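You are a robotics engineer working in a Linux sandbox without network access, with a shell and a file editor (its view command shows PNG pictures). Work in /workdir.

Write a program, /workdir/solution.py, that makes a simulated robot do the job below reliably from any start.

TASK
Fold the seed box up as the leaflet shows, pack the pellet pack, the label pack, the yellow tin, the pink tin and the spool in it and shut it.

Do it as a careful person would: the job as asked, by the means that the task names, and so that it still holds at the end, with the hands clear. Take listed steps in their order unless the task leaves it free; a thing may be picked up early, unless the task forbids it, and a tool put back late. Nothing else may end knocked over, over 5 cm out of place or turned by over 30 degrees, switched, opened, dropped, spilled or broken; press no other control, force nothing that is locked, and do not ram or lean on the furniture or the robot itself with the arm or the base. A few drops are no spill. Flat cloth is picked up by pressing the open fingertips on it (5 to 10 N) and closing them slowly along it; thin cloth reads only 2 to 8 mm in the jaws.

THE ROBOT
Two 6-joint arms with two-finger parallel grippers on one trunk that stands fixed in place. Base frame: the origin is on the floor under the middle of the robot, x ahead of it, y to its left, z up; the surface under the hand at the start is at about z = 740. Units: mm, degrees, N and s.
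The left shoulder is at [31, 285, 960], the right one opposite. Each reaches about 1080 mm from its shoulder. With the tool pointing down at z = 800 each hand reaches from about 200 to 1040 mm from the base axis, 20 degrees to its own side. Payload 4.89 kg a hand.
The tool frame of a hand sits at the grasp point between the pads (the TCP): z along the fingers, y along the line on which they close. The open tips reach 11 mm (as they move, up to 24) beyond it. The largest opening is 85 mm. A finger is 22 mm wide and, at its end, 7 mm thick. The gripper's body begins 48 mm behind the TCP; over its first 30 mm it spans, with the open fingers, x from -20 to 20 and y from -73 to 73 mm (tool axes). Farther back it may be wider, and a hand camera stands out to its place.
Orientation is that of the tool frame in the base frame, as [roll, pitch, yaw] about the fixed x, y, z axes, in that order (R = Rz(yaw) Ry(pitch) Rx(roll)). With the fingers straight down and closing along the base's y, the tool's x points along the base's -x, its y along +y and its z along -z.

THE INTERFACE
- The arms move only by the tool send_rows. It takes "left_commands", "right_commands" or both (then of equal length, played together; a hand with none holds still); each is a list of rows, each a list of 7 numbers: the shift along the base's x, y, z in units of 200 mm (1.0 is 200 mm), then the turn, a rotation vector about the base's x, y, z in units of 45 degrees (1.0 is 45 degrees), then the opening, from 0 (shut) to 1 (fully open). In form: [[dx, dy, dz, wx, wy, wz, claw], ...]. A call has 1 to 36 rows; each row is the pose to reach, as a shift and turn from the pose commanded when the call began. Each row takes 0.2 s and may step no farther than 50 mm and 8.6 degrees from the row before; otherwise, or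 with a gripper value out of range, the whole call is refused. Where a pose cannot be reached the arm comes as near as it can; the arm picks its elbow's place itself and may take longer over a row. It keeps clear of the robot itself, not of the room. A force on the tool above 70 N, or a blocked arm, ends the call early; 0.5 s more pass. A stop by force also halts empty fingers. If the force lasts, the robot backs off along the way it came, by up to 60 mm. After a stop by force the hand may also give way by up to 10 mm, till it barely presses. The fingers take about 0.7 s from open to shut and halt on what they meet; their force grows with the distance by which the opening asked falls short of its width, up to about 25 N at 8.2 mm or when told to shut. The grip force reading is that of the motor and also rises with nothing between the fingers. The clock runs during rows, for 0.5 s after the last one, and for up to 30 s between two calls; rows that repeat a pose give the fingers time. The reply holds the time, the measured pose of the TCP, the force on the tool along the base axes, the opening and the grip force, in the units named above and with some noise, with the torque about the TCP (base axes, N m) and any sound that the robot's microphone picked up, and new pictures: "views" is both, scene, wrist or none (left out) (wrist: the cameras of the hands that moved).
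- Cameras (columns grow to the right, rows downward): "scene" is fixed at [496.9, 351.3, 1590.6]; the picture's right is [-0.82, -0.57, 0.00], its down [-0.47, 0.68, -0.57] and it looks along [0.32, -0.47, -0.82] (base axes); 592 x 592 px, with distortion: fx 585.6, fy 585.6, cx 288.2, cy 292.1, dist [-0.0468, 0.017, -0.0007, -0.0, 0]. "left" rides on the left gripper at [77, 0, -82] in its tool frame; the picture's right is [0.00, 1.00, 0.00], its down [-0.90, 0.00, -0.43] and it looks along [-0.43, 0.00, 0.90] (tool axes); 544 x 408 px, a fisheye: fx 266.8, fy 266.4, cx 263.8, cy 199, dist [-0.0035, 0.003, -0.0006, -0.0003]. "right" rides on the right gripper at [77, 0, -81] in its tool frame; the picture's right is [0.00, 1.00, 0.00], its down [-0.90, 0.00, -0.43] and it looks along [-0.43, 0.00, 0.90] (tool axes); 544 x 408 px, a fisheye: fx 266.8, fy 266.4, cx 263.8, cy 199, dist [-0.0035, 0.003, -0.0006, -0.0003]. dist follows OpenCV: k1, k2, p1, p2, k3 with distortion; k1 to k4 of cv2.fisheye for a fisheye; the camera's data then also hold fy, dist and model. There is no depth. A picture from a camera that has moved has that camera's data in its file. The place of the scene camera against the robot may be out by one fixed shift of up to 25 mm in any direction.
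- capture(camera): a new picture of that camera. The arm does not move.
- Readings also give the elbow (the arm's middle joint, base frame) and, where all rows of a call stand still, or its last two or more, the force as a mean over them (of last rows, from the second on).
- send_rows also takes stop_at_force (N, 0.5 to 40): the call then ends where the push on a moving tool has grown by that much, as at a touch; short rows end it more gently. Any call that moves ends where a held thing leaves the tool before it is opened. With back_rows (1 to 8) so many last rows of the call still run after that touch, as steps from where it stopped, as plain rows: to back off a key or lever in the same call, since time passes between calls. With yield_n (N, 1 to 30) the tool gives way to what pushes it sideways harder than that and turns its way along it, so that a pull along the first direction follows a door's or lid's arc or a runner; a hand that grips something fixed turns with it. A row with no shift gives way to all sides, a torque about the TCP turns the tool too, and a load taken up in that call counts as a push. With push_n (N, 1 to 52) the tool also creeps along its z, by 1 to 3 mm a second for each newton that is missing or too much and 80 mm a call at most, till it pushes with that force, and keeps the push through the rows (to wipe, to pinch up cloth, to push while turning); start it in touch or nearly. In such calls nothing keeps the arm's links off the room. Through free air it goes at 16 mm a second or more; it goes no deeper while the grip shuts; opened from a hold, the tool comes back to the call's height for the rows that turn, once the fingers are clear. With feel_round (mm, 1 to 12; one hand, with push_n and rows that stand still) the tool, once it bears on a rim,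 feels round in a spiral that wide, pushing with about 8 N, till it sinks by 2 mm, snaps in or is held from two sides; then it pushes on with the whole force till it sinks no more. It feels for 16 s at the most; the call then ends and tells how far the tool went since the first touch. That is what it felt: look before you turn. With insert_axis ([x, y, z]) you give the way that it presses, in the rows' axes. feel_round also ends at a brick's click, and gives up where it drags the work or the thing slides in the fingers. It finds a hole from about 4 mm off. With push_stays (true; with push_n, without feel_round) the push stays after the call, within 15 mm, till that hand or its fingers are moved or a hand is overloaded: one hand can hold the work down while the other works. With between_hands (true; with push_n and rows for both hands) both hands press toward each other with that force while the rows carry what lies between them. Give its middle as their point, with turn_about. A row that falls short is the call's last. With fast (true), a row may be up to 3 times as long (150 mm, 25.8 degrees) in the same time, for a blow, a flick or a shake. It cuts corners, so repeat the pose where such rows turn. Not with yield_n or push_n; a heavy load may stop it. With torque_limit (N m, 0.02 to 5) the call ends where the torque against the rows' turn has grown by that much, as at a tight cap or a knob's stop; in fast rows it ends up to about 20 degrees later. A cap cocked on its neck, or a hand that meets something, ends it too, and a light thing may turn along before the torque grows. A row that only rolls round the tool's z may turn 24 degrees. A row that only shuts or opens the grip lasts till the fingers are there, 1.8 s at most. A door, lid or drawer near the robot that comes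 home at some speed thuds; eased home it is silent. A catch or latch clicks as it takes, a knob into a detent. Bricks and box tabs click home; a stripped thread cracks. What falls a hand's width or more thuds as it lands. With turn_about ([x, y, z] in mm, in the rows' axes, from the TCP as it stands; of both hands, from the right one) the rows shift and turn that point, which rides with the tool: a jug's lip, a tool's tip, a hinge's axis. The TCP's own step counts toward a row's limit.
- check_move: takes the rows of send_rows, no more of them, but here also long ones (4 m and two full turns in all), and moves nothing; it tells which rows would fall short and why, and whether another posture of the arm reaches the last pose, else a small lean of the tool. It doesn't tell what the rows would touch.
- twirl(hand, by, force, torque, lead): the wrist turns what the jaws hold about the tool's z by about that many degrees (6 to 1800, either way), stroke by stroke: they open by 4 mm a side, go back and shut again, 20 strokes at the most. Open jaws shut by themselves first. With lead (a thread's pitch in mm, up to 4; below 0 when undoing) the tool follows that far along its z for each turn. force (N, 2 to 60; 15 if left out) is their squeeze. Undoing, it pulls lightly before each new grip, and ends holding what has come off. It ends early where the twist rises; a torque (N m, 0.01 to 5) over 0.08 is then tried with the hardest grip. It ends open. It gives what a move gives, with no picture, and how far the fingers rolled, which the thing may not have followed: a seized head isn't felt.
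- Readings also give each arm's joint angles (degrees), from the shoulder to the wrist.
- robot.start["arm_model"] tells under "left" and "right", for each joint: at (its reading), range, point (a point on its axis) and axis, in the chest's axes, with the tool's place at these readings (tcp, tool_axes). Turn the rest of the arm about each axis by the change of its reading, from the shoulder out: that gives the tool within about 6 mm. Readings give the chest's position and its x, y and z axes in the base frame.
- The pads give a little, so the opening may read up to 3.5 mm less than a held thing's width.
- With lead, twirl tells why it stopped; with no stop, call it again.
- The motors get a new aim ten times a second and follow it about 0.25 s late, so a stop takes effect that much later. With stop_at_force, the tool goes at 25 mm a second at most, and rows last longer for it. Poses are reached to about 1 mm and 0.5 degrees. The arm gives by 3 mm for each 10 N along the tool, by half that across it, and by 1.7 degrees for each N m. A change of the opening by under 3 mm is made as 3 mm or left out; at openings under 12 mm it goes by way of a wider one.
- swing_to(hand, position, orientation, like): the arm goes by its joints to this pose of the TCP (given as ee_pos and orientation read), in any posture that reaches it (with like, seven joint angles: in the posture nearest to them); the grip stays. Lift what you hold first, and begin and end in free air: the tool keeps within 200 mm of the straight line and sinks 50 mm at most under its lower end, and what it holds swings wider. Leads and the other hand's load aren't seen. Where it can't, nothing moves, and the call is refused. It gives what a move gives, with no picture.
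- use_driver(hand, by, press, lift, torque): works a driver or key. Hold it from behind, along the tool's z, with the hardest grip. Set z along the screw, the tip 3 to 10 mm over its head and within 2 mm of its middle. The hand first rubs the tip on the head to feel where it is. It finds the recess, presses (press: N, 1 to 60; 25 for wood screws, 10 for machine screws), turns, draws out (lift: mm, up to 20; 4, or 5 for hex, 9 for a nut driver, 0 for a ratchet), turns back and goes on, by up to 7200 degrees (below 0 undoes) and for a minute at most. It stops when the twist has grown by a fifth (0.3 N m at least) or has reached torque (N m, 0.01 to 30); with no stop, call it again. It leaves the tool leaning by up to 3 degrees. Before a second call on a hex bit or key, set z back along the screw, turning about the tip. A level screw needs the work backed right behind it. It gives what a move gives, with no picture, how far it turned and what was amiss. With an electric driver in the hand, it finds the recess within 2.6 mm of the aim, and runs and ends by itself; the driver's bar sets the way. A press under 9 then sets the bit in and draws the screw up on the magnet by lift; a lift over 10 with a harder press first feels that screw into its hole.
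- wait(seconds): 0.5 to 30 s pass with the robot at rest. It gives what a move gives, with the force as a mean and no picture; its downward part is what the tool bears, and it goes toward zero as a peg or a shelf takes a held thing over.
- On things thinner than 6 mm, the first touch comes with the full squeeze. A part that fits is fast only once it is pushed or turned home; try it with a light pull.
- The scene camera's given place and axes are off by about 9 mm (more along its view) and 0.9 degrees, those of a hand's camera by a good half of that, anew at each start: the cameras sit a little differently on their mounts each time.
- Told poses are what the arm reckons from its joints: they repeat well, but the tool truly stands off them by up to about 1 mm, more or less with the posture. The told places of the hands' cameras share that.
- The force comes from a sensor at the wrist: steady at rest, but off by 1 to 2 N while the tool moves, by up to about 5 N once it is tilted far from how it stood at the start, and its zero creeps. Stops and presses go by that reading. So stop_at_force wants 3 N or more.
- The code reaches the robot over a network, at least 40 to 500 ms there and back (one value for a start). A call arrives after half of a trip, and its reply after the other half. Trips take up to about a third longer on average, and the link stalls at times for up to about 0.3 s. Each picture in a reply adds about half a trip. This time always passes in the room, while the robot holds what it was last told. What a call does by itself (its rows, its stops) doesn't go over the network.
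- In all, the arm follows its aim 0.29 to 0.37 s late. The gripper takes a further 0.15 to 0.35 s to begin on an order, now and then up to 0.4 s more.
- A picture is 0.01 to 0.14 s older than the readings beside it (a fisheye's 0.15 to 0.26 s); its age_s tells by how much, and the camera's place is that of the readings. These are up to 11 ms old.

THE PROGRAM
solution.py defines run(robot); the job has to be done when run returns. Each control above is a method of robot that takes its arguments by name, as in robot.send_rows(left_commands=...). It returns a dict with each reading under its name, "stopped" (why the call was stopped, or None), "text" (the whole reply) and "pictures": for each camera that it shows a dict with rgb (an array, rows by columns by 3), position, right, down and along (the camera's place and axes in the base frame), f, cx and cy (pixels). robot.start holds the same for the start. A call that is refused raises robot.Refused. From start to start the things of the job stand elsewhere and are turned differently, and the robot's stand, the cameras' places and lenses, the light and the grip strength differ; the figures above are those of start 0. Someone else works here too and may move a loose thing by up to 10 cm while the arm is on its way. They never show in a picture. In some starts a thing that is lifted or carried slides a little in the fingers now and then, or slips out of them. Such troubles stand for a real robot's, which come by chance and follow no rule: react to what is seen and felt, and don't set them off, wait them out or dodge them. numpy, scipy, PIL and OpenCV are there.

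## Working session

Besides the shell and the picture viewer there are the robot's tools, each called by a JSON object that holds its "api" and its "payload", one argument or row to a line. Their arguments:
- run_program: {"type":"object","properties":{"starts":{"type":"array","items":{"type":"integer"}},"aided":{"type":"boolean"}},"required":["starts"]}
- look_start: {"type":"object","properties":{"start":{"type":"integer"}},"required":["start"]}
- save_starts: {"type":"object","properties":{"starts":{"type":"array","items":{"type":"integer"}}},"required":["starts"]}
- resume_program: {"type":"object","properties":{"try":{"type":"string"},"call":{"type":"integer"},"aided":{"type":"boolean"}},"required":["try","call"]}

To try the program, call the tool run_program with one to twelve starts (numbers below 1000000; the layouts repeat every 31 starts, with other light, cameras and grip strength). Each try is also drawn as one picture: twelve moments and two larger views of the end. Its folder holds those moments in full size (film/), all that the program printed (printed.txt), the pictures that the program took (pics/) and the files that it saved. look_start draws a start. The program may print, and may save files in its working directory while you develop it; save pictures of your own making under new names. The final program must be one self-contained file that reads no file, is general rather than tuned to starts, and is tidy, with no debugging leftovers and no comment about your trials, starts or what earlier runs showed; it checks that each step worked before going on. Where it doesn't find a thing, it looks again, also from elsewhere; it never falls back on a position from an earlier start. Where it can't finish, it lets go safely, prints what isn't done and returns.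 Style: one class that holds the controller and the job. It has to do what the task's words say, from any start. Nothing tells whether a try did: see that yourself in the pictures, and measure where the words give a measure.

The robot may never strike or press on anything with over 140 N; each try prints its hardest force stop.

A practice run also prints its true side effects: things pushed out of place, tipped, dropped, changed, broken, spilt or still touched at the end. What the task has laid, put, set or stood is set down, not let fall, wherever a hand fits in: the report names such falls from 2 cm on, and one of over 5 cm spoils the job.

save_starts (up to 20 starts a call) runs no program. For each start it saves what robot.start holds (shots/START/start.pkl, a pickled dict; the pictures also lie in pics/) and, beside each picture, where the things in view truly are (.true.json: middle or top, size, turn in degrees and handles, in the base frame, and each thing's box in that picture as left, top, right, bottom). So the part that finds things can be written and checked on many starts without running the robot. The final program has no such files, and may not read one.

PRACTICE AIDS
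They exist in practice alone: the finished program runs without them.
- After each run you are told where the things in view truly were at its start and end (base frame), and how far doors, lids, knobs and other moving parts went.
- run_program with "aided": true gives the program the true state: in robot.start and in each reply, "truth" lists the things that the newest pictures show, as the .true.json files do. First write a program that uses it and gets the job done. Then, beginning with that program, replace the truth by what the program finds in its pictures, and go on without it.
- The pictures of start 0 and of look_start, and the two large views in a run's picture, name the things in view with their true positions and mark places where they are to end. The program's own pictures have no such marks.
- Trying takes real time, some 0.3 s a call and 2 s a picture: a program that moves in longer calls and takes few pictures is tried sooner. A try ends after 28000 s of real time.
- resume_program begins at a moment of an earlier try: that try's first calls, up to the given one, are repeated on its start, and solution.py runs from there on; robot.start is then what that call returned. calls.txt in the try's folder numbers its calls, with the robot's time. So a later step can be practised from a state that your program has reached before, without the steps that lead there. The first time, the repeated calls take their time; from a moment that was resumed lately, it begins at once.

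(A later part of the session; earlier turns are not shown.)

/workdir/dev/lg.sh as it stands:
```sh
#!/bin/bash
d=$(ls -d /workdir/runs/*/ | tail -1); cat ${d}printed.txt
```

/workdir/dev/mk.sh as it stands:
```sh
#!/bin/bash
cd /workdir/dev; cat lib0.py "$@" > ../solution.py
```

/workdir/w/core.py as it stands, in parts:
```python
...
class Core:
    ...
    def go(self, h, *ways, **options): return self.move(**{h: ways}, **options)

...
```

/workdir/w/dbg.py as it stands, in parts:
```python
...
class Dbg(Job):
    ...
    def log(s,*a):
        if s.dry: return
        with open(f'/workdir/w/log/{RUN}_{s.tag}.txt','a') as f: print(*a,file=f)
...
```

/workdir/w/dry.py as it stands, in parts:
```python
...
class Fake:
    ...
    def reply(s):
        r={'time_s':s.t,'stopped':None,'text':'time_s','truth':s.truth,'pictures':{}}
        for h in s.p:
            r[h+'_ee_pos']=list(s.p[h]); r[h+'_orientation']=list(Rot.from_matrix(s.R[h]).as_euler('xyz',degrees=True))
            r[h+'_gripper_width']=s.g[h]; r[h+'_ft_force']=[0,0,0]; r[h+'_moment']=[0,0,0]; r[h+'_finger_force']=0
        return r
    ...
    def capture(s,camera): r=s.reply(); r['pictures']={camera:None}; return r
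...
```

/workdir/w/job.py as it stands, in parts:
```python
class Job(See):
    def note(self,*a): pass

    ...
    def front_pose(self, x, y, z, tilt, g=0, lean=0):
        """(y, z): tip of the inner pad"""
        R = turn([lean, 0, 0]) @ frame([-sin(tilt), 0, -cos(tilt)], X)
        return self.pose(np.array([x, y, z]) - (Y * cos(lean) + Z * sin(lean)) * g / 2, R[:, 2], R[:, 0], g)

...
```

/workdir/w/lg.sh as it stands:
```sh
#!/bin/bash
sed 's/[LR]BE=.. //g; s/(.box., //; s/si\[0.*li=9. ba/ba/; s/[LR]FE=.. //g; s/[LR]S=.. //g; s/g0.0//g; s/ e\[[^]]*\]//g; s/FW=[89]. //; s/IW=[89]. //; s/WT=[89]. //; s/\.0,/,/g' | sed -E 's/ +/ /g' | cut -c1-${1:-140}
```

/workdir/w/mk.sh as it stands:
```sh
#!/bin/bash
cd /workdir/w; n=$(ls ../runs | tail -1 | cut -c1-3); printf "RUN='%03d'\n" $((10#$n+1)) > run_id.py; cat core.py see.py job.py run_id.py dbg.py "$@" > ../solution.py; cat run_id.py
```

{"api": "run_program", "payload": {
  "starts": [33,56,45,31,32,39,43,44,53,55],
  "aided": true
}}

```text
start 33: the program ran to its end; ended at 843 s after 338 calls; force stops 0; side effects: none; picture: runs/053_start33/film.png
truly, at the start (base frame, mm): seed box middle [739.0, -177.0, 741.0], turned 177.0 degrees; pellet pack middle [976.0, 115.0, 752.0], turned 122.0 degrees; seed box inside top [739.0, -178.0, 743.0], turned 177.0 degrees; label pack middle [700.0, 213.0, 750.0], turned -35.0 degrees; yellow tin middle [806.0, 182.0, 751.0], turned -148.0 degrees; pink tin middle [881.0, 71.0, 751.0], turned 39.0 degrees; spool middle [928.0, 275.0, 753.0], turned -121.0 degrees; seed box right back ear middle [606.0, -281.0, 741.0], turned to 0.0 degrees (shut 90.0, open 0.0); seed box back wall middle [733.0, -289.0, 741.0], turned to -0.0 degrees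 (shut 90.0, open 0.0); seed box right side middle [612.0, -169.0, 741.0], turned to 0.0 degrees (shut 90.0, open 0.0); seed box right lid wing middle [610.0, -392.0, 741.0], turned to 0.0 degrees (shut 90.0, open 0.0); seed box lid middle [727.0, -396.0, 741.0], turned to 0.0 degrees (shut 90.0, open 0.0); seed box right front ear middle [619.0, -57.0, 741.0], turned to -0.0 degrees (shut 90.0, open 0.0); seed box front wall middle [746.0, -65.0, 741.0], turned to -0.0 degrees (shut 90.0, open 0.0); seed box left back ear middle [860.0, -296.0, 741.0], turned to 0.0 degrees (shut 90.0, open 0.0); seed box left side middle [866.0, -184.0, 741.0], turned to 0.0 degrees (shut 90.0, open 0.0)
truly, at the end (base frame, mm): seed box middle [705.0, -138.0, 741.0], turned -180.0 degrees; seed box lid middle [705.0, -144.0, 791.0], turned to 92.3 degrees (shut 90.0, open 0.0); seed box right lid wing middle [609.0, -141.0, 772.0], turned to 95.6 degrees (shut 90.0, open 0.0); seed box right side middle [603.0, -138.0, 767.0], turned to 90.1 degrees (shut 90.0, open 0.0); seed box wall top middle [704.0, -54.0, 793.0], turned to 89.3 degrees (shut 90.0, open 0.0); seed box back wall middle [705.0, -225.0, 767.0], turned to 88.5 degrees (shut 90.0, open 0.0); seed box lid flap middle [704.0, -62.0, 769.0], turned to 87.6 degrees (shut 90.0, open 0.0); seed box inner wall middle [704.0, -58.0, 768.0], turned to 89.9 degrees (shut 90.0, open 0.0); seed box front wall middle [704.0, -51.0, 767.0], turned to 89.4 degrees (shut 90.0, open 0.0); seed box left side middle [806.0, -138.0, 767.0], turned to 89.3 degrees (shut 90.0, open 0.0)
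truly, parts that move: seed box right back ear turns from 90 (shut) to 0 (open) degrees: 0 at the start, -51.8 to 167.2 on the way, 89.7 at the end; seed box back wall turns from 90 (shut) to 0 (open) degrees: -0 at the start, -0.1 to 90.5 on the way, 88.5 at the end; seed box right side turns from 90 (shut) to 0 (open) degrees: 0 at the start, 0 to 153 on the way, 90.1 at the end; seed box right lid wing turns from 90 (shut) to 0 (open) degrees: 0 at the start, 0 to 164.8 on the way, 95.6 at the end; seed box lid turns from 90 (shut) to 0 (open) degrees: 0 at the start, -0.6 to 92.3 on the way, 92.3 at the end; seed box right front ear turns from 90 (shut) to 0 (open) degrees: -0 at the start, -51.8 to 164 on the way, 89.6 at the end; seed box front wall turns from 90 (shut) to 0 (open) degrees: -0 at the start, -0 to 90.6 on the way, 89.4 at the end; seed box left back ear turns from 90 (shut) to 0 (open) degrees: 0 at the start, -39.6 to 169 on the way, 89.5 at the end
log 352

start 56: the program ran to its end; ended at 965 s after 367 calls; force stops 0; side effects: none; picture: runs/053_start56/film.png
truly, at the start (base frame, mm): seed box middle [827.0, -211.0, 741.0], turned -164.0 degrees; pellet pack middle [936.0, 61.0, 752.0], turned -113.0 degrees; seed box inside top [827.0, -213.0, 743.0], turned -164.0 degrees; label pack middle [820.0, 123.0, 750.0], turned -28.0 degrees; yellow tin middle [653.0, -71.0, 751.0], turned 9.0 degrees; pink tin middle [707.0, 38.0, 751.0], turned -99.0 degrees; spool middle [637.0, 145.0, 753.0], turned -4.0 degrees; seed box right front ear middle [674.0, -137.0, 741.0], turned to -0.0 degrees (shut 90.0, open 0.0); seed box right side middle [704.0, -245.0, 741.0], turned to 0.0 degrees (shut 90.0, open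 0.0); seed box right back ear middle [734.0, -353.0, 741.0], turned to 0.0 degrees (shut 90.0, open 0.0); seed box front wall middle [797.0, -103.0, 741.0], turned to -0.0 degrees (shut 90.0, open 0.0); seed box wall top middle [789.0, -75.0, 741.0], turned to -0.0 degrees (shut 90.0, open 0.0); seed box inner wall middle [781.0, -48.0, 741.0], turned to -0.0 degrees (shut 90.0, open 0.0)
truly, at the end (base frame, mm): seed box right lid wing middle [611.0, -137.0, 773.0], turned to 94.8 degrees (shut 90.0, open 0.0); seed box lid middle [706.0, -140.0, 793.0], turned to 92.3 degrees (shut 90.0, open 0.0); seed box right side middle [604.0, -133.0, 767.0], turned to 89.4 degrees (shut 90.0, open 0.0); seed box wall top middle [706.0, -49.0, 793.0], turned to 86.2 degrees (shut 90.0, open 0.0); seed box back wall middle [706.0, -221.0, 767.0], turned to 87.5 degrees (shut 90.0, open 0.0); seed box lid flap middle [706.0, -58.0, 772.0], turned to 87.3 degrees (shut 90.0, open 0.0); seed box inner wall middle [706.0, -53.0, 768.0], turned to 93.0 degrees (shut 90.0, open 0.0); seed box front wall middle [706.0, -46.0, 767.0], turned to 89.4 degrees (shut 90.0, open 0.0); seed box left side middle [808.0, -133.0, 767.0], turned to 89.3 degrees (shut 90.0, open 0.0)
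truly, parts that move: seed box right front ear turns from 90 (shut) to 0 (open) degrees: -0 at the start, -50.8 to 161.6 on the way, 89.6 at the end; seed box right side turns from 90 (shut) to 0 (open) degrees: 0 at the start, 0 to 152.7 on the way, 89.4 at the end; seed box right back ear turns from 90 (shut) to 0 (open) degrees: 0 at the start, -50.8 to 167.3 on the way, 89.4 at the end; seed box front wall turns from 90 (shut) to 0 (open) degrees: -0 at the start, -0 to 90.6 on the way, 89.4 at the end; seed box wall top turns from 90 (shut) to 0 (open) degrees: -0 at the start, -0 to 98 on the way, 86.2 at the end; seed box inner wall turns from 90 (shut) to 0 (open) degrees: -0 at the start, -0 to 109.4 on the way, 93 at the end; seed box back wall turns from 90 (shut) to 0 (open) degrees: -0 at the start, -0.2 to 89.9 on the way, 87.5 at the end; seed box right lid wing turns from 90 (shut) to 0 (open) degrees: 0 at the start, 0 to 162.7 on the way, 94.8 at the end
log 793

start 45: the program ran to its end; ended at 967 s after 374 calls; force stops 0; side effects: none; picture: runs/053_start45/film.png
truly, at the start (base frame, mm): seed box middle [790.0, -265.0, 741.0], turned 159.0 degrees; pellet pack middle [708.0, 14.0, 752.0], turned 87.0 degrees; seed box inside top [790.0, -266.0, 743.0], turned 159.0 degrees; label pack middle [923.0, 95.0, 750.0], turned -101.0 degrees; yellow tin middle [828.0, 139.0, 751.0], turned -97.0 degrees; pink tin middle [816.0, 54.0, 751.0], turned -13.0 degrees; spool middle [856.0, 275.0, 753.0], turned 21.0 degrees; seed box right back ear middle [632.0, -325.0, 741.0], turned to 0.0 degrees (shut 90.0, open 0.0); seed box right side middle [671.0, -220.0, 741.0], turned to 0.0 degrees (shut 90.0, open 0.0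); seed box right lid wing middle [603.0, -432.0, 741.0], turned to 0.0 degrees (shut 90.0, open 0.0); seed box right front ear middle [711.0, -115.0, 741.0], turned to -0.0 degrees (shut 90.0, open 0.0); seed box back wall middle [751.0, -370.0, 741.0], turned to -0.0 degrees (shut 90.0, open 0.0); seed box lid middle [714.0, -470.0, 741.0], turned to 0.0 degrees (shut 90.0, open 0.0); seed box front wall middle [830.0, -159.0, 741.0], turned to -0.0 degrees (shut 90.0, open 0.0); seed box wall top middle [840.0, -132.0, 741.0], turned to -0.0 degrees (shut 90.0, open 0.0); seed box inner wall middle [850.0, -106.0, 741.0], turned to -0.0 degrees (shut 90.0, open 0.0)
truly, at the end (base frame, mm): seed box middle [705.0, -136.0, 741.0], turned 179.0 degrees; seed box right lid wing middle [610.0, -138.0, 775.0], turned to 95.4 degrees (shut 90.0, open 0.0); seed box lid middle [705.0, -143.0, 795.0], turned to 90.9 degrees (shut 90.0, open 0.0); seed box right side middle [603.0, -134.0, 767.0], turned to 89.3 degrees (shut 90.0, open 0.0); seed box wall top middle [706.0, -52.0, 793.0], turned to 86.7 degrees (shut 90.0, open 0.0); seed box right front ear middle [633.0, -51.0, 767.0], turned to 89.6 degrees (shut 90.0, open 0.0); seed box back wall middle [704.0, -223.0, 767.0], turned to 87.4 degrees (shut 90.0, open 0.0); seed box lid flap middle [706.0, -60.0, 776.0], turned to 88.5 degrees (shut 90.0, open 0.0); seed box inner wall middle [706.0, -56.0, 768.0], turned to 92.5 degrees (shut 90.0, open 0.0); seed box front wall middle [706.0, -49.0, 767.0], turned to 89.4 degrees (shut 90.0, open 0.0); seed box left side middle [807.0, -137.0, 767.0], turned to 89.3 degrees (shut 90.0, open 0.0); leaflet middle [1075.0, -179.0, 873.0], turned -88.0 degrees
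truly, parts that move: seed box right back ear turns from 90 (shut) to 0 (open) degrees: 0 at the start, -46.2 to 168.9 on the way, 89.4 at the end; seed box right side turns from 90 (shut) to 0 (open) degrees: 0 at the start, 0 to 151.5 on the way, 89.3 at the end; seed box right lid wing turns from 90 (shut) to 0 (open) degrees: 0 at the start, 0 to 163.7 on the way, 95.4 at the end; seed box right front ear turns from 90 (shut) to 0 (open) degrees: -0 at the start, -46.3 to 164.3 on the way, 89.6 at the end; seed box back wall turns from 90 (shut) to 0 (open) degrees: -0 at the start, -0 to 89.8 on the way, 87.4 at the end; seed box lid turns from 90 (shut) to 0 (open) degrees: 0 at the start, -1 to 91.2 on the way, 90.9 at the end; seed box front wall turns from 90 (shut) to 0 (open) degrees: -0 at the start, -0 to 90.6 on the way, 89.4 at the end; seed box wall top turns from 90 (shut) to 0 (open) degrees: -0 at the start, -0.1 to 98 on the way, 86.7 at the end
log 244

start 31: the program ran to its end; ended at 928 s after 343 calls; force stops 0; side effects: none; picture: runs/053_start31/film.png
truly, at the start (base frame, mm): seed box middle [803.0, -305.0, 741.0], turned 173.0 degrees; pellet pack middle [751.0, 228.0, 752.0], turned 78.0 degrees; seed box inside top [803.0, -307.0, 743.0], turned 173.0 degrees; label pack middle [941.0, 35.0, 750.0], turned -147.0 degrees; yellow tin middle [844.0, 53.0, 751.0], turned -93.0 degrees; pink tin middle [880.0, 192.0, 751.0], turned -31.0 degrees; spool middle [986.0, 127.0, 753.0], turned 134.0 degrees; seed box right side middle [677.0, -289.0, 741.0], turned to 0.0 degrees (shut 90.0, open 0.0); seed box right front ear middle [691.0, -178.0, 741.0], turned to -0.0 degrees (shut 90.0, open 0.0);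 seed box right back ear middle [664.0, -400.0, 741.0], turned to 0.0 degrees (shut 90.0, open 0.0); seed box front wall middle [817.0, -194.0, 741.0], turned to -0.0 degrees (shut 90.0, open 0.0); seed box wall top middle [821.0, -165.0, 741.0], turned to -0.0 degrees (shut 90.0, open 0.0); seed box back wall middle [790.0, -416.0, 741.0], turned to -0.0 degrees (shut 90.0, open 0.0); seed box inner wall middle [824.0, -137.0, 741.0], turned to -0.0 degrees (shut 90.0, open 0.0); seed box right lid wing middle [660.0, -511.0, 741.0], turned to 0.0 degrees (shut 90.0, open 0.0); seed box lid middle [776.0, -523.0, 741.0], turned to 0.0 degrees (shut 90.0, open 0.0)
truly, at the end (base frame, mm): seed box middle [704.0, -140.0, 741.0], turned 180.0 degrees; seed box right lid wing middle [608.0, -143.0, 772.0], turned to 94.1 degrees (shut 90.0, open 0.0); seed box lid middle [704.0, -147.0, 792.0], turned to 92.6 degrees (shut 90.0, open 0.0); seed box right side middle [602.0, -139.0, 767.0], turned to 89.9 degrees (shut 90.0, open 0.0); seed box wall top middle [704.0, -56.0, 793.0], turned to 89.8 degrees (shut 90.0, open 0.0); seed box back wall middle [703.0, -228.0, 767.0], turned to 87.6 degrees (shut 90.0, open 0.0); seed box lid flap middle [704.0, -65.0, 771.0], turned to 87.1 degrees (shut 90.0, open 0.0); seed box inner wall middle [704.0, -60.0, 767.0], turned to 89.4 degrees (shut 90.0, open 0.0); seed box front wall middle [704.0, -53.0, 767.0], turned to 89.4 degrees (shut 90.0, open 0.0); seed box left side middle [805.0, -141.0, 767.0], turned to 89.3 degrees (shut 90.0, open 0.0)
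truly, parts that move: seed box right side turns from 90 (shut) to 0 (open) degrees: 0 at the start, 0 to 150.7 on the way, 89.9 at the end; seed box right front ear turns from 90 (shut) to 0 (open) degrees: -0 at the start, -43.3 to 164.5 on the way, 89.6 at the end; seed box right back ear turns from 90 (shut) to 0 (open) degrees: 0 at the start, -43.3 to 170.3 on the way, 90.5 at the end; seed box front wall turns from 90 (shut) to 0 (open) degrees: -0 at the start, -0 to 90.5 on the way, 89.4 at the end; seed box wall top turns from 90 (shut) to 0 (open) degrees: -0 at the start, -0 to 98.1 on the way, 89.8 at the end; seed box back wall turns from 90 (shut) to 0 (open) degrees: -0 at the start, -0.2 to 88.8 on the way, 87.6 at the end; seed box inner wall turns from 90 (shut) to 0 (open) degrees: -0 at the start, -0 to 109.7 on the way, 89.4 at the end; seed box right lid wing turns from 90 (shut) to 0 (open) degrees: 0 at the start, 0 to 161.6 on the way, 94.1 at the end
log 457

start 32: the program ran to its end; ended at 831 s after 326 calls; force stops 0; side effects: none; picture: runs/053_start32/film.png
truly, at the start (base frame, mm): seed box middle [771.0, -304.0, 741.0], turned -170.0 degrees; pellet pack middle [960.0, 47.0, 752.0], turned -111.0 degrees; seed box inside top [772.0, -305.0, 743.0], turned -170.0 degrees; label pack middle [886.0, 170.0, 750.0], turned -152.0 degrees; yellow tin middle [672.0, 41.0, 751.0], turned 16.0 degrees; pink tin middle [753.0, 91.0, 751.0], turned -79.0 degrees; spool middle [852.0, -29.0, 753.0], turned -108.0 degrees; seed box right front ear middle [627.0, -215.0, 741.0], turned to -0.0 degrees (shut 90.0, open 0.0); seed box right side middle [646.0, -326.0, 741.0], turned to 0.0 degrees (shut 90.0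, open 0.0); seed box front wall middle [752.0, -193.0, 741.0], turned to -0.0 degrees (shut 90.0, open 0.0); seed box wall top middle [747.0, -165.0, 741.0], turned to -0.0 degrees (shut 90.0, open 0.0); seed box inner wall middle [742.0, -137.0, 741.0], turned to -0.0 degrees (shut 90.0, open 0.0); seed box right back ear middle [666.0, -436.0, 741.0], turned to 0.0 degrees (shut 90.0, open 0.0); seed box back wall middle [791.0, -414.0, 741.0], turned to -0.0 degrees (shut 90.0, open 0.0); seed box left front ear middle [877.0, -171.0, 741.0], turned to -0.0 degrees (shut 90.0, open 0.0); seed box left side middle [897.0, -281.0, 741.0], turned to 0.0 degrees (shut 90.0, open 0.0)
truly, at the end (base frame, mm): seed box middle [706.0, -140.0, 741.0], turned -179.0 degrees; seed box right lid wing middle [611.0, -145.0, 775.0], turned to 95.0 degrees (shut 90.0, open 0.0); seed box lid middle [706.0, -148.0, 795.0], turned to 91.1 degrees (shut 90.0, open 0.0); seed box right side middle [604.0, -142.0, 767.0], turned to 89.3 degrees (shut 90.0, open 0.0); seed box wall top middle [705.0, -57.0, 793.0], turned to 88.6 degrees (shut 90.0, open 0.0); seed box back wall middle [707.0, -228.0, 767.0], turned to 87.4 degrees (shut 90.0, open 0.0); seed box lid flap middle [705.0, -65.0, 776.0], turned to 88.4 degrees (shut 90.0, open 0.0); seed box inner wall middle [705.0, -61.0, 768.0], turned to 90.6 degrees (shut 90.0, open 0.0); seed box front wall middle [705.0, -54.0, 767.0], turned to 89.4 degrees (shut 90.0, open 0.0); seed box left lid wing middle [802.0, -143.0, 775.0], turned to 94.1 degrees (shut 90.0, open 0.0); seed box left side middle [808.0, -139.0, 767.0], turned to 89.3 degrees (shut 90.0, open 0.0)
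truly, parts that move: seed box right front ear turns from 90 (shut) to 0 (open) degrees: -0 at the start, -49.4 to 164.2 on the way, 89.6 at the end; seed box right side turns from 90 (shut) to 0 (open) degrees: 0 at the start, 0 to 152.2 on the way, 89.3 at the end; seed box front wall turns from 90 (shut) to 0 (open) degrees: -0 at the start, -0 to 90.6 on the way, 89.4 at the end; seed box wall top turns from 90 (shut) to 0 (open) degrees: -0 at the start, -0 to 98.2 on the way, 88.6 at the end; seed box inner wall turns from 90 (shut) to 0 (open) degrees: -0 at the start, -0 to 109 on the way, 90.6 at the end; seed box right back ear turns from 90 (shut) to 0 (open) degrees: 0 at the start, -49.3 to 166.2 on the way, 89.4 at the end; seed box back wall turns from 90 (shut) to 0 (open) degrees: -0 at the start, -0.1 to 90 on the way, 87.4 at the end; seed box left front ear turns from 90 (shut) to 0 (open) degrees: -0 at the start, -42.9 to 163.2 on the way, 89.6 at the end
log 649

start 39: the program ran to its end; ended at 874 s after 351 calls; force stops 0; side effects: none; picture: runs/053_start39/film.png
truly, at the start (base frame, mm): seed box middle [802.0, -141.0, 741.0], turned -177.0 degrees; pellet pack middle [635.0, 17.0, 752.0], turned -171.0 degrees; seed box inside top [802.0, -143.0, 743.0], turned -177.0 degrees; label pack middle [806.0, 192.0, 750.0], turned 17.0 degrees; yellow tin middle [668.0, 204.0, 751.0], turned 99.0 degrees; pink tin middle [931.0, 175.0, 751.0], turned -73.0 degrees; spool middle [1038.0, 201.0, 753.0], turned 36.0 degrees; seed box right side middle [675.0, -148.0, 741.0], turned to 0.0 degrees (shut 90.0, open 0.0); seed box right back ear middle [682.0, -260.0, 741.0], turned to 0.0 degrees (shut 90.0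, open 0.0); seed box right front ear middle [669.0, -36.0, 741.0], turned to -0.0 degrees (shut 90.0, open 0.0); seed box right lid wing middle [699.0, -370.0, 741.0], turned to 0.0 degrees (shut 90.0, open 0.0); seed box back wall middle [809.0, -253.0, 741.0], turned to -0.0 degrees (shut 90.0, open 0.0); seed box front wall middle [795.0, -29.0, 741.0], turned to -0.0 degrees (shut 90.0, open 0.0); seed box lid middle [815.0, -360.0, 741.0], turned to 0.0 degrees (shut 90.0, open 0.0); seed box wall top middle [794.0, 0.0, 741.0], turned to -0.0 degrees (shut 90.0, open 0.0); seed box inner wall middle [792.0, 28.0, 741.0], turned to -0.0 degrees (shut 90.0, open 0.0)
truly, at the end (base frame, mm): seed box right lid wing middle [609.0, -143.0, 774.0], turned to 94.5 degrees (shut 90.0, open 0.0); seed box lid middle [705.0, -146.0, 794.0], turned to 91.7 degrees (shut 90.0, open 0.0); seed box right side middle [603.0, -139.0, 767.0], turned to 89.4 degrees (shut 90.0, open 0.0); seed box wall top middle [705.0, -55.0, 793.0], turned to 88.5 degrees (shut 90.0, open 0.0); seed box back wall middle [705.0, -227.0, 767.0], turned to 87.5 degrees (shut 90.0, open 0.0); seed box lid flap middle [705.0, -64.0, 774.0], turned to 87.9 degrees (shut 90.0, open 0.0); seed box inner wall middle [705.0, -59.0, 768.0], turned to 90.7 degrees (shut 90.0, open 0.0); seed box front wall middle [705.0, -52.0, 767.0], turned to 89.4 degrees (shut 90.0, open 0.0); seed box left lid wing middle [800.0, -142.0, 774.0], turned to 94.1 degrees (shut 90.0, open 0.0); seed box left side middle [807.0, -139.0, 767.0], turned to 89.3 degrees (shut 90.0, open 0.0)
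truly, parts that move: seed box right side turns from 90 (shut) to 0 (open) degrees: 0 at the start, 0 to 151.5 on the way, 89.4 at the end; seed box right back ear turns from 90 (shut) to 0 (open) degrees: 0 at the start, -46.6 to 166.3 on the way, 89.4 at the end; seed box right front ear turns from 90 (shut) to 0 (open) degrees: -0 at the start, -46.7 to 165.3 on the way, 89.6 at the end; seed box right lid wing turns from 90 (shut) to 0 (open) degrees: 0 at the start, 0 to 163.2 on the way, 94.5 at the end; seed box back wall turns from 90 (shut) to 0 (open) degrees: -0 at the start, -0.1 to 89.7 on the way, 87.5 at the end; seed box front wall turns from 90 (shut) to 0 (open) degrees: -0 at the start, -0 to 90.5 on the way, 89.4 at the end; seed box lid turns from 90 (shut) to 0 (open) degrees: 0 at the start, -0.4 to 91.7 on the way, 91.7 at the end; seed box wall top turns from 90 (shut) to 0 (open) degrees: -0 at the start, -0.1 to 98.1 on the way, 88.5 at the end
log 890

start 43: the program ran to its end; ended at 844 s after 331 calls; force stops 0; side effects: none; picture: runs/053_start43/film.png
truly, at the start (base frame, mm): seed box middle [734.0, -289.0, 741.0], turned 168.0 degrees; pellet pack middle [855.0, 35.0, 752.0], turned -15.0 degrees; seed box inside top [733.0, -290.0, 743.0], turned 168.0 degrees; label pack middle [694.0, 192.0, 750.0], turned -121.0 degrees; yellow tin middle [717.0, -10.0, 751.0], turned -137.0 degrees; pink tin middle [900.0, 142.0, 751.0], turned -179.0 degrees; spool middle [696.0, 69.0, 753.0], turned 13.0 degrees; seed box right side middle [609.0, -263.0, 741.0], turned to 0.0 degrees (shut 90.0, open 0.0); seed box right front ear middle [633.0, -152.0, 741.0], turned to -0.0 degrees (shut 90.0, open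 0.0); seed box right back ear middle [586.0, -372.0, 741.0], turned to 0.0 degrees (shut 90.0, open 0.0); seed box front wall middle [757.0, -179.0, 741.0], turned to -0.0 degrees (shut 90.0, open 0.0); seed box wall top middle [763.0, -151.0, 741.0], turned to -0.0 degrees (shut 90.0, open 0.0); seed box inner wall middle [769.0, -123.0, 741.0], turned to -0.0 degrees (shut 90.0, open 0.0); seed box back wall middle [710.0, -399.0, 741.0], turned to -0.0 degrees (shut 90.0, open 0.0); seed box right lid wing middle [573.0, -482.0, 741.0], turned to 0.0 degrees (shut 90.0, open 0.0)
truly, at the end (base frame, mm): seed box middle [704.0, -139.0, 741.0], turned 179.0 degrees; seed box right lid wing middle [608.0, -141.0, 775.0], turned to 93.5 degrees (shut 90.0, open 0.0); seed box lid middle [704.0, -146.0, 794.0], turned to 91.2 degrees (shut 90.0, open 0.0); seed box right side middle [603.0, -137.0, 767.0], turned to 89.8 degrees (shut 90.0, open 0.0); seed box wall top middle [706.0, -55.0, 793.0], turned to 88.9 degrees (shut 90.0, open 0.0); seed box back wall middle [703.0, -227.0, 767.0], turned to 87.4 degrees (shut 90.0, open 0.0); seed box lid flap middle [706.0, -64.0, 775.0], turned to 88.2 degrees (shut 90.0, open 0.0); seed box inner wall middle [706.0, -59.0, 768.0], turned to 90.3 degrees (shut 90.0, open 0.0); seed box front wall middle [706.0, -52.0, 767.0], turned to 89.4 degrees (shut 90.0, open 0.0); seed box left side middle [806.0, -141.0, 767.0], turned to 89.3 degrees (shut 90.0, open 0.0)
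truly, parts that move: seed box right side turns from 90 (shut) to 0 (open) degrees: 0 at the start, 0 to 151.3 on the way, 89.8 at the end; seed box right front ear turns from 90 (shut) to 0 (open) degrees: -0 at the start, -45.5 to 164.7 on the way, 89.6 at the end; seed box right back ear turns from 90 (shut) to 0 (open) degrees: 0 at the start, -45.5 to 168.9 on the way, 89.4 at the end; seed box front wall turns from 90 (shut) to 0 (open) degrees: -0 at the start, -0 to 90.5 on the way, 89.4 at the end; seed box wall top turns from 90 (shut) to 0 (open) degrees: -0 at the start, -0.1 to 97.9 on the way, 88.9 at the end; seed box inner wall turns from 90 (shut) to 0 (open) degrees: -0 at the start, -0 to 109.3 on the way, 90.3 at the end; seed box back wall turns from 90 (shut) to 0 (open) degrees: -0 at the start, -0.2 to 89.4 on the way, 87.4 at the end; seed box right lid wing turns from 90 (shut) to 0 (open) degrees: 0 at the start, 0 to 161.3 on the way, 93.5 at the end
log 290

start 44: the program ran to its end; ended at 550 s after 214 calls; force stops 0; side effects: none; picture: runs/053_start44/film.png
truly, at the start (base frame, mm): seed box middle [799.0, -248.0, 741.0], turned 166.0 degrees; pellet pack middle [909.0, 201.0, 752.0], turned 92.0 degrees; seed box inside top [799.0, -250.0, 743.0], turned 166.0 degrees; label pack middle [995.0, 10.0, 750.0], turned -75.0 degrees; yellow tin middle [824.0, 179.0, 751.0], turned 67.0 degrees; pink tin middle [791.0, 16.0, 751.0], turned -174.0 degrees; spool middle [657.0, -19.0, 753.0], turned -102.0 degrees; seed box right side middle [676.0, -218.0, 741.0], turned to 0.0 degrees (shut 90.0, open 0.0); seed box right back ear middle [649.0, -326.0, 741.0], turned to 0.0 degrees (shut 90.0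, open 0.0); seed box right front ear middle [703.0, -109.0, 741.0], turned to -0.0 degrees (shut 90.0, open 0.0); seed box right lid wing middle [632.0, -436.0, 741.0], turned to 0.0 degrees (shut 90.0, open 0.0); seed box back wall middle [772.0, -357.0, 741.0], turned to -0.0 degrees (shut 90.0, open 0.0); seed box front wall middle [826.0, -139.0, 741.0], turned to -0.0 degrees (shut 90.0, open 0.0); seed box wall top middle [833.0, -111.0, 741.0], turned to -0.0 degrees (shut 90.0, open 0.0); seed box lid middle [746.0, -461.0, 741.0], turned to 0.0 degrees (shut 90.0, open 0.0); seed box inner wall middle [840.0, -84.0, 741.0], turned to -0.0 degrees (shut 90.0, open 0.0)
truly, at the end (base frame, mm): seed box middle [667.0, -228.0, 741.0], turned 178.0 degrees; pellet pack middle [909.0, 201.0, 752.0], turned 92.0 degrees; seed box inside top [667.0, -229.0, 743.0], turned 178.0 degrees; label pack middle [995.0, 10.0, 750.0], turned -75.0 degrees; yellow tin middle [824.0, 179.0, 751.0], turned 67.0 degrees; pink tin middle [791.0, 16.0, 751.0], turned -174.0 degrees; spool middle [658.0, 73.0, 753.0], turned -102.0 degrees; seed box inner wall middle [669.0, -132.0, 802.0], turned to 50.9 degrees (shut 90.0, open 0.0); seed box wall top middle [670.0, -110.0, 785.0], turned to 45.3 degrees (shut 90.0, open 0.0); seed box right front ear middle [595.0, -142.0, 769.0], turned to 88.3 degrees (shut 90.0, open 0.0); seed box left back ear middle [738.0, -313.0, 768.0], turned to 90.0 degrees (shut 90.0, open 0.0); seed box front wall middle [669.0, -125.0, 762.0], turned to 51.7 degrees (shut 90.0, open 0.0); seed box right back ear middle [590.0, -309.0, 768.0], turned to 89.4 degrees (shut 90.0, open 0.0); seed box right side middle [564.0, -225.0, 767.0], turned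 to 87.0 degrees (shut 90.0, open 0.0); seed box left side middle [769.0, -230.0, 767.0], turned to 87.3 degrees (shut 90.0, open 0.0); seed box back wall middle [663.0, -340.0, 741.0], turned to 0.0 degrees (shut 90.0, open 0.0)
truly, parts that move: seed box right side turns from 90 (shut) to 0 (open) degrees: 0 at the start, 0 to 150.5 on the way, 87 at the end; seed box right back ear turns from 90 (shut) to 0 (open) degrees: 0 at the start, -42.8 to 166.8 on the way, 89.4 at the end; seed box right front ear turns from 90 (shut) to 0 (open) degrees: -0 at the start, -42.8 to 164.8 on the way, 88.3 at the end; seed box right lid wing turns from 90 (shut) to 0 (open) degrees: 0 at the start, 0 to 0.1 on the way, 0 at the end; seed box back wall turns from 90 (shut) to 0 (open) degrees: -0 at the start, -0 to -0 on the way, 0 at the end; seed box front wall turns from 90 (shut) to 0 (open) degrees: -0 at the start, -0 to 90.6 on the way, 51.7 at the end; seed box wall top turns from 90 (shut) to 0 (open) degrees: -0 at the start, -0.1 to 98.1 on the way, 45.3 at the end; seed box lid turns from 90 (shut) to 0 (open) degrees: 0 at the start, 0 to 0 on the way, -0 at the end
log 102
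FAILED fold_front the tabs of the front wall do not click home

start 53: the program ran to its end; ended at 864 s after 334 calls; force stops 0; side effects: none; picture: runs/053_start53/film.png
truly, at the start (base frame, mm): seed box middle [871.0, -252.0, 741.0], turned 154.0 degrees; pellet pack middle [747.0, 260.0, 752.0], turned 39.0 degrees; seed box inside top [870.0, -254.0, 743.0], turned 154.0 degrees; label pack middle [823.0, 77.0, 750.0], turned 62.0 degrees; yellow tin middle [928.0, 76.0, 751.0], turned 32.0 degrees; pink tin middle [862.0, 183.0, 751.0], turned -97.0 degrees; spool middle [697.0, 29.0, 753.0], turned 172.0 degrees; seed box right lid wing middle [669.0, -401.0, 741.0], turned to 0.0 degrees (shut 90.0, open 0.0); seed box right back ear middle [708.0, -297.0, 741.0], turned to 0.0 degrees (shut 90.0, open 0.0); seed box lid middle [775.0, -450.0, 741.0], turned to 0.0 degrees (shut 90.0, open 0.0); seed box back wall middle [822.0, -353.0, 741.0], turned to -0.0 degrees (shut 90.0, open 0.0); seed box right side middle [757.0, -197.0, 741.0], turned to 0.0 degrees (shut 90.0, open 0.0); seed box lid flap middle [730.0, -542.0, 741.0], turned to 0.0 degrees (shut 90.0, open 0.0); seed box left lid wing middle [879.0, -504.0, 741.0], turned to 0.0 degrees (shut 90.0, open 0.0); seed box left back ear middle [936.0, -408.0, 741.0], turned to 0.0 degrees (shut 90.0, open 0.0); seed box right front ear middle [806.0, -96.0, 741.0], turned to -0.0 degrees (shut 90.0, open 0.0)
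truly, at the end (base frame, mm): seed box right lid wing middle [657.0, -143.0, 772.0], turned to 92.3 degrees (shut 90.0, open 0.0); seed box lid middle [753.0, -147.0, 792.0], turned to 92.6 degrees (shut 90.0, open 0.0); seed box right side middle [652.0, -139.0, 767.0], turned to 89.7 degrees (shut 90.0, open 0.0); seed box wall top middle [754.0, -56.0, 792.0], turned to 90.6 degrees (shut 90.0, open 0.0); seed box back wall middle [752.0, -227.0, 767.0], turned to 87.5 degrees (shut 90.0, open 0.0); seed box lid flap middle [754.0, -64.0, 771.0], turned to 87.1 degrees (shut 90.0, open 0.0); seed box inner wall middle [754.0, -60.0, 767.0], turned to 88.6 degrees (shut 90.0, open 0.0); seed box front wall middle [754.0, -53.0, 767.0], turned to 89.4 degrees (shut 90.0, open 0.0); seed box left lid wing middle [849.0, -144.0, 772.0], turned to 94.1 degrees (shut 90.0, open 0.0); seed box left side middle [855.0, -140.0, 767.0], turned to 89.5 degrees (shut 90.0, open 0.0)
truly, parts that move: seed box right lid wing turns from 90 (shut) to 0 (open) degrees: 0 at the start, 0 to 158.9 on the way, 92.3 at the end; seed box right back ear turns from 90 (shut) to 0 (open) degrees: 0 at the start, -44.2 to 168.9 on the way, 89.4 at the end; seed box lid turns from 90 (shut) to 0 (open) degrees: 0 at the start, -0.6 to 92.6 on the way, 92.6 at the end; seed box back wall turns from 90 (shut) to 0 (open) degrees: -0 at the start, -0.1 to 90.5 on the way, 87.5 at the end; seed box right side turns from 90 (shut) to 0 (open) degrees: 0 at the start, 0 to 151 on the way, 89.7 at the end; seed box lid flap turns from 90 (shut) to 0 (open) degrees: 0 at the start, 0 to 117.7 on the way, 87.1 at the end; seed box left lid wing turns from 90 (shut) to 0 (open) degrees: 0 at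 the start, 0 to 162.3 on the way, 94.1 at the end; seed box left back ear turns from 90 (shut) to 0 (open) degrees: 0 at the start, -45.7 to 167.7 on the way, 89.4 at the end
log 078

start 55: the program ran to its end; ended at 854 s after 320 calls; force stops 0; side effects: none; picture: runs/053_start55/film.png
truly, at the start (base frame, mm): seed box middle [820.0, -201.0, 741.0], turned -176.0 degrees; pellet pack middle [906.0, 216.0, 752.0], turned -98.0 degrees; seed box inside top [820.0, -203.0, 743.0], turned -176.0 degrees; label pack middle [752.0, 227.0, 750.0], turned -116.0 degrees; yellow tin middle [984.0, 22.0, 751.0], turned 83.0 degrees; pink tin middle [796.0, 83.0, 751.0], turned -75.0 degrees; spool middle [918.0, 95.0, 753.0], turned -26.0 degrees; seed box right side middle [693.0, -210.0, 741.0], turned to 0.0 degrees (shut 90.0, open 0.0); seed box right back ear middle [701.0, -321.0, 741.0], turned to 0.0 degrees (shut 90.0, open 0.0); seed box right front ear middle [685.0, -98.0, 741.0], turned to -0.0 degrees (shut 90.0, open 0.0); seed box right lid wing middle [719.0, -431.0, 741.0], turned to 0.0 degrees (shut 90.0, open 0.0); seed box back wall middle [828.0, -313.0, 741.0], turned to -0.0 degrees (shut 90.0, open 0.0); seed box front wall middle [812.0, -89.0, 741.0], turned to -0.0 degrees (shut 90.0, open 0.0); seed box lid middle [836.0, -420.0, 741.0], turned to 0.0 degrees (shut 90.0, open 0.0); seed box wall top middle [810.0, -60.0, 741.0], turned to -0.0 degrees (shut 90.0, open 0.0); seed box inner wall middle [808.0, -32.0, 741.0], turned to -0.0 degrees (shut 90.0, open 0.0)
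truly, at the end (base frame, mm): seed box middle [755.0, -137.0, 741.0], turned -180.0 degrees; seed box right lid wing middle [659.0, -141.0, 773.0], turned to 94.0 degrees (shut 90.0, open 0.0); seed box lid middle [755.0, -144.0, 793.0], turned to 92.1 degrees (shut 90.0, open 0.0); seed box right side middle [653.0, -138.0, 767.0], turned to 89.4 degrees (shut 90.0, open 0.0); seed box wall top middle [755.0, -54.0, 793.0], turned to 89.2 degrees (shut 90.0, open 0.0); seed box back wall middle [755.0, -225.0, 767.0], turned to 87.5 degrees (shut 90.0, open 0.0); seed box lid flap middle [755.0, -62.0, 772.0], turned to 87.5 degrees (shut 90.0, open 0.0); seed box inner wall middle [755.0, -58.0, 768.0], turned to 90.0 degrees (shut 90.0, open 0.0); seed box front wall middle [755.0, -50.0, 767.0], turned to 89.4 degrees (shut 90.0, open 0.0); seed box left side middle [857.0, -137.0, 767.0], turned to 89.3 degrees (shut 90.0, open 0.0)
truly, parts that move: seed box right side turns from 90 (shut) to 0 (open) degrees: 0 at the start, 0 to 151.3 on the way, 89.4 at the end; seed box right back ear turns from 90 (shut) to 0 (open) degrees: 0 at the start, -45.4 to 167.4 on the way, 89.4 at the end; seed box right front ear turns from 90 (shut) to 0 (open) degrees: -0 at the start, -45.5 to 162.7 on the way, 89.6 at the end; seed box right lid wing turns from 90 (shut) to 0 (open) degrees: 0 at the start, 0 to 162.1 on the way, 94 at the end; seed box back wall turns from 90 (shut) to 0 (open) degrees: -0 at the start, -0.1 to 90.1 on the way, 87.5 at the end; seed box front wall turns from 90 (shut) to 0 (open) degrees: -0 at the start, -0 to 90.5 on the way, 89.4 at the end; seed box lid turns from 90 (shut) to 0 (open) degrees: 0 at the start, -0.7 to 92.1 on the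 way, 92.1 at the end; seed box wall top turns from 90 (shut) to 0 (open) degrees: -0 at the start, -0 to 98.1 on the way, 89.2 at the end
log 493
```

```bash
cd /workdir/w; echo; sed -n '/=== fold_front/,$p' log/053_102.txt | sed -E 's/(.box., //; s/  */ /g' 2>/dev/null | head -0; sed -n '/=== fold_front/,$p' log/053_102.txt | ./lg.sh 150 | grep -vE " up t|down t|stop t|right hand\): the held"; for t in 352 793 244 457 649 890 290 078 493; do echo "-- $t $(grep calibrated log/053_$t.txt | cut -c1-60)"; sed -n '/=== fold_front/,/=== fold_lid/p' log/053_$t.txt | ./lg.sh 90 | grep -E "rolled|pinch|rim t|click" | sed -E 's/#[0-9]+ //; s/t=[0-9]+ \| L//' | tr '\n' ';'; echo; done
```

```text
=== fold_front after call 114 t=290.4 edge=590.0367328548396
 look 121 [662, -227, 742.0], 179, 0)
#121 fit t=303 good 925 stray 36 err [ 0.1 -0.9 0.3] si[0]=86 si[1]=87 frar[0]=90 frar[1]=90 baar[0]=88 baar[1]=88
#125 hold t=313 | R [-10.1 -30.2 7.9] F[ 1.3 -0.8 28.2] g54.0
 look 136 FW=46 WT=1 [666, -228, 742.0], 178, 0)
#136 fit t=340 good 929 stray 100 err [ 0.4 -1.3 0.3] si[0]=86 si[1]=87 frar[0]=89 frar[1]=90 baar[0]=88 baar[1]=90 fr=46
#140 hold t=350 | R [-9.8 29.9 7.5] F[ 0.3 0.5 29. ] g54.7
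#142 over t=359 | L [ 39.8 -44.2 51.2] F[-0.8 -1.4 4.1] 
#152 rolled t=390 | L [ 52.4 -77. 10.5] F[-1.2 5. 3.5] g25.9
#153 pinch t=392 | L [ 52.4 -77.2 10.5] F[-1.1 5.1 1.6] g24.5
#154 pinch t=394 | L [ 52.5 -79. 10.5] F[-1.3 4.2 -0.1] g20.9
#155 pinch t=396 | L [ 52.3 -81. 10.7] F[-2.6 8.7 -1.1] g16.7
 look 164 FW=52 IW=51 WT=56 [666, -228, 742.0], 178, 0)
#164 fit t=414 good 885 stray 0 err [ 0.7 -1.1 0.3] si[0]=86 si[1]=87 frar[0]=90 frar[1]=90 baar[0]=88 baar[1]=89 fr=52 ri=56 li=32
#167 hold t=423 | R [-10.7 30. 7.6] F[ 2.3 -0.7 28.1] g54.0
#169 over t=432 | L [ 41.4 -44.5 49. ] F[1. 0.2 0. ] 
#179 rolled t=464 | L [ 52.8 -77.1 17.1] F[-0.4 4.2 6.5] g54.4
#180 pinch t=465 | L [ 52.8 -77.3 17. ] F[-0.8 5. 5.2] g54.4
#181 pinch t=467 | L [ 52.8 -77.5 17. ] F[-1.3 5.6 3.2] g54.4
#182 pinch t=468 | L [ 52.9 -78.2 17. ] F[-2.8 13.6 0.3] g54.4
 look 191 FW=52 IW=51 WT=45 [666, -228, 742.0], 178, 0)
#191 fit t=485 good 887 stray 0 err [ 0.4 -0.9 0.4] si[0]=86 si[1]=87 frar[0]=89 frar[1]=90 baar[0]=89 baar[1]=89 fr=49 ri=57 li=36
#194 hold t=494 | R [-10.3 30.2 7.7] F[ 2.2 -0.5 27.4] g54.0
#196 over t=503 | L [ 39.8 -44.5 48.4] F[-0.1 0.8 0. ] 
#206 rolled t=534 | L [ 52.5 -77.4 17.1] F[-1.6 4.2 7.3] g54.4
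#207 pinch t=536 | L [ 52.5 -77.6 17. ] F[-2.1 6. 6. ] g54.0
#208 pinch t=537 | L [ 52.5 -77.8 17.1] F[-2.6 6.8 3.8] g54.0
#209 pinch t=539 | L [ 52.4 -78.4 17.3] F[-3.7 14.5 0.9] g54.0
FAILED fold_front the tabs of the front wall do not click home
-- 352 #13 calibrated t=22 err [ 1.   0.3 -0.1] in 0.99 [ 2.6  6.1 
rolled  [ 52. -76.7 10.1] F[-2.8 7.8 2.6] g26.5;pinch  [ 51.9 -77.7 10.1] F[-2.9 6.7 0.5] g22.4;pinch  [ 52. -80. 10.5] F[-1.3 0.4 1. ] g17.2;pinch  [ 52.2 -83.7 10.8] F[-1.8 0.2 0. ] g9.1;>> heard: click, click ;rim  [ 30.3 -81.1 55.5] F[ 4.5 -1.9 31.7] ;
-- 793 #13 calibrated t=24 err [ 0.5  1.4 -0.5] in 0.95 [ 0.8  2.6 
rolled  [ 52.3 -75.7 10.1] F[-1.5 7.8 1. ] g26.0;pinch  [ 52.1 -76.1 10.3] F[-2. 8.8 -0.8] g21.2;pinch  [ 52.3 -79.1 10.7] F[-1. 5. -0.6] g16.0;pinch  [ 52.1 -82. 11.1] F[-0.3 3.8 -2. ] g9.2;>> heard: click, click ;rim  [ 30.1 -81.3 55.5] F[ 6.9 -3.5 31.9] ;
-- 244 #13 calibrated t=24 err [0.  2.3 0.4] in 0.98 [-1.1 -2.4 -3.
rolled  [ 53. -77.9 9.1] F[-1.2 3.9 -0.1] g25.5;pinch  [ 52.9 -77.7 9.2] F[-1.3 5.4 -0.8] g20.7;pinch  [ 52.9 -80.9 9.7] F[ 1.3 -0.4 -0.8] g13.7;pinch  [ 52.8 -82.7 9.8] F[ 0.4 1.1 -3.6] g9.2;>> heard: click, click ;rim  [ 30.5 -81.5 55.1] F[ 6.5 -3.1 33.7] ;
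-- 457 #13 calibrated t=24 err [-0.4 -0.3 -0.3] in 1.00 [ 1.9 -2.8 
rolled  [ 52.6 -78.5 9.7] F[-1. -0.8 2.5] g26.0;pinch  [ 52.5 -80.7 9.1] F[ 0.4 -4.8 0.7] g20.9;pinch  [ 52.7 -82.4 9.4] F[ 1.1 -7.4 -1.2] g16.5;pinch  [ 52.6 -84.8 9.7] F[ 1.4 -5.3 -2.6] g9.2;>> heard: click, click ;rim  [ 30.8 -81. 55.4] F[ 7.2 -2.4 33.6] ;
-- 649 #13 calibrated t=22 err [1.5 0.2 0.1] in 0.97 [ 3.5 -7.3 -1.
rolled  [ 52.7 -76.8 9.7] F[-1.9 5.9 3.1] g25.5;pinch  [ 52.6 -78. 9.9] F[-0.8 3.6 1.3] g22.7;pinch  [ 52.6 -80.6 10.2] F[ 0.7 0.6 -0.5] g17.1;pinch  [ 52.5 -83.3 10.4] F[ 1. -1.8 -1.4] g9.2;>> heard: click, click ;rim  [ 30.6 -81.2 56. ] F[ 5.6 -3.3 32.3] ;
-- 890 #13 calibrated t=21 err [ 0.7 -1.5  0.4] in 0.99 [ 1.5 -0.6 
rolled  [ 52.4 -77.6 9.9] F[-1.4 4. 3.5] g26.0;pinch  [ 52.4 -78.7 9.8] F[-0.6 -0.7 2.4] g23.1;pinch  [ 52.6 -82.1 9.7] F[ 0.5 -5.3 0.1] g16.4;pinch  [ 52.6 -84.7 10.2] F[ 0.1 -5.3 -1.6] g9.2;>> heard: click, click ;rim  [ 30.5 -81.3 56.4] F[ 5. -1.7 31.6] ;
-- 290 #13 calibrated t=22 err [-1.2  1.9 -0.2] in 0.98 [-5.2 -4.3 
rolled  [ 52. -77.6 7.8] F[0.5 1.5 1.3] g25.5;pinch  [ 52.2 -78.4 7.8] F[ 0.6 3. -0.2] g21.1;pinch  [ 51.8 -80.1 8.2] F[ 1.6 -1.6 -3. ] g16.6;pinch  [ 51.9 -83.7 8.5] F[ 1.9 -0.9 -6.6] g9.2;>> heard: click, click ;rim  [ 30. -80.8 56. ] F[ 7.3 -0.7 32.5] ;
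-- 078 #13 calibrated t=23 err [-0.9 -1.8 -0.3] in 0.99 [ 3.2  2.1 
rolled  [ 52.3 -76.6 10. ] F[-1.9 7.6 1.7] g26.9;pinch  [ 52.1 -77.4 10. ] F[-0.8 6.7 0.9] g22.4;pinch  [ 52. -79.8 10. ] F[-1.2 4.9 -0.8] g17.9;pinch  [ 52.1 -83.9 10.3] F[-1.7 3.5 -0.8] g9.1;>> heard: click, click ;rim  [ 30.6 -81.7 55. ] F[ 8.4 -3.8 34.7] ;
-- 493 #13 calibrated t=22 err [ 0.2  0.9 -0.1] in 0.99 [ 1.3 -2.4 
rolled  [ 52.8 -75.8 9.1] F[0.1 7.1 1. ] g26.5;pinch  [ 52.6 -76.2 9.3] F[-0.6 7.9 -0.4] g22.4;pinch  [ 52.6 -79.4 9.7] F[-1.6 4.3 -0.8] g15.9;pinch  [ 52.7 -82.5 9.8] F[ 0.4 0.9 -2.1] g9.2;>> heard: click, click ;rim  [ 30.1 -81. 55.2] F[ 7.1 -1.8 33.7] ;
```

```bash
cd /workdir/w; cat > t2.py <<'E'
def run(robot):
    s=Dbg(robot); s.peek='both'
    h='left'
    at = lambda y, z, lean=0, g=58: s.front_pose(52, y, z, 10, g, lean)
    s.go(h,s.aim[h],rest=2); s.note('stalled'); s.log(s.reply['left_finger_force'],s.reply['left_moment'])
    ims=[robot.capture(camera=c)['pictures'][c]['rgb'][...,::-1] for c in ('left','right')]
    for y,z in ((-83,13),(-83,15),(-83,17),(-86,17),(-83,14)):
        s.go(h,at(y,z,0,0),step=4,rest=3); s.note(f'{y} {z}',h)
    cv2.imwrite('/workdir/v.png',np.hstack(ims))
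E
./mk.sh t2.py
```

```text
RUN='054'
```

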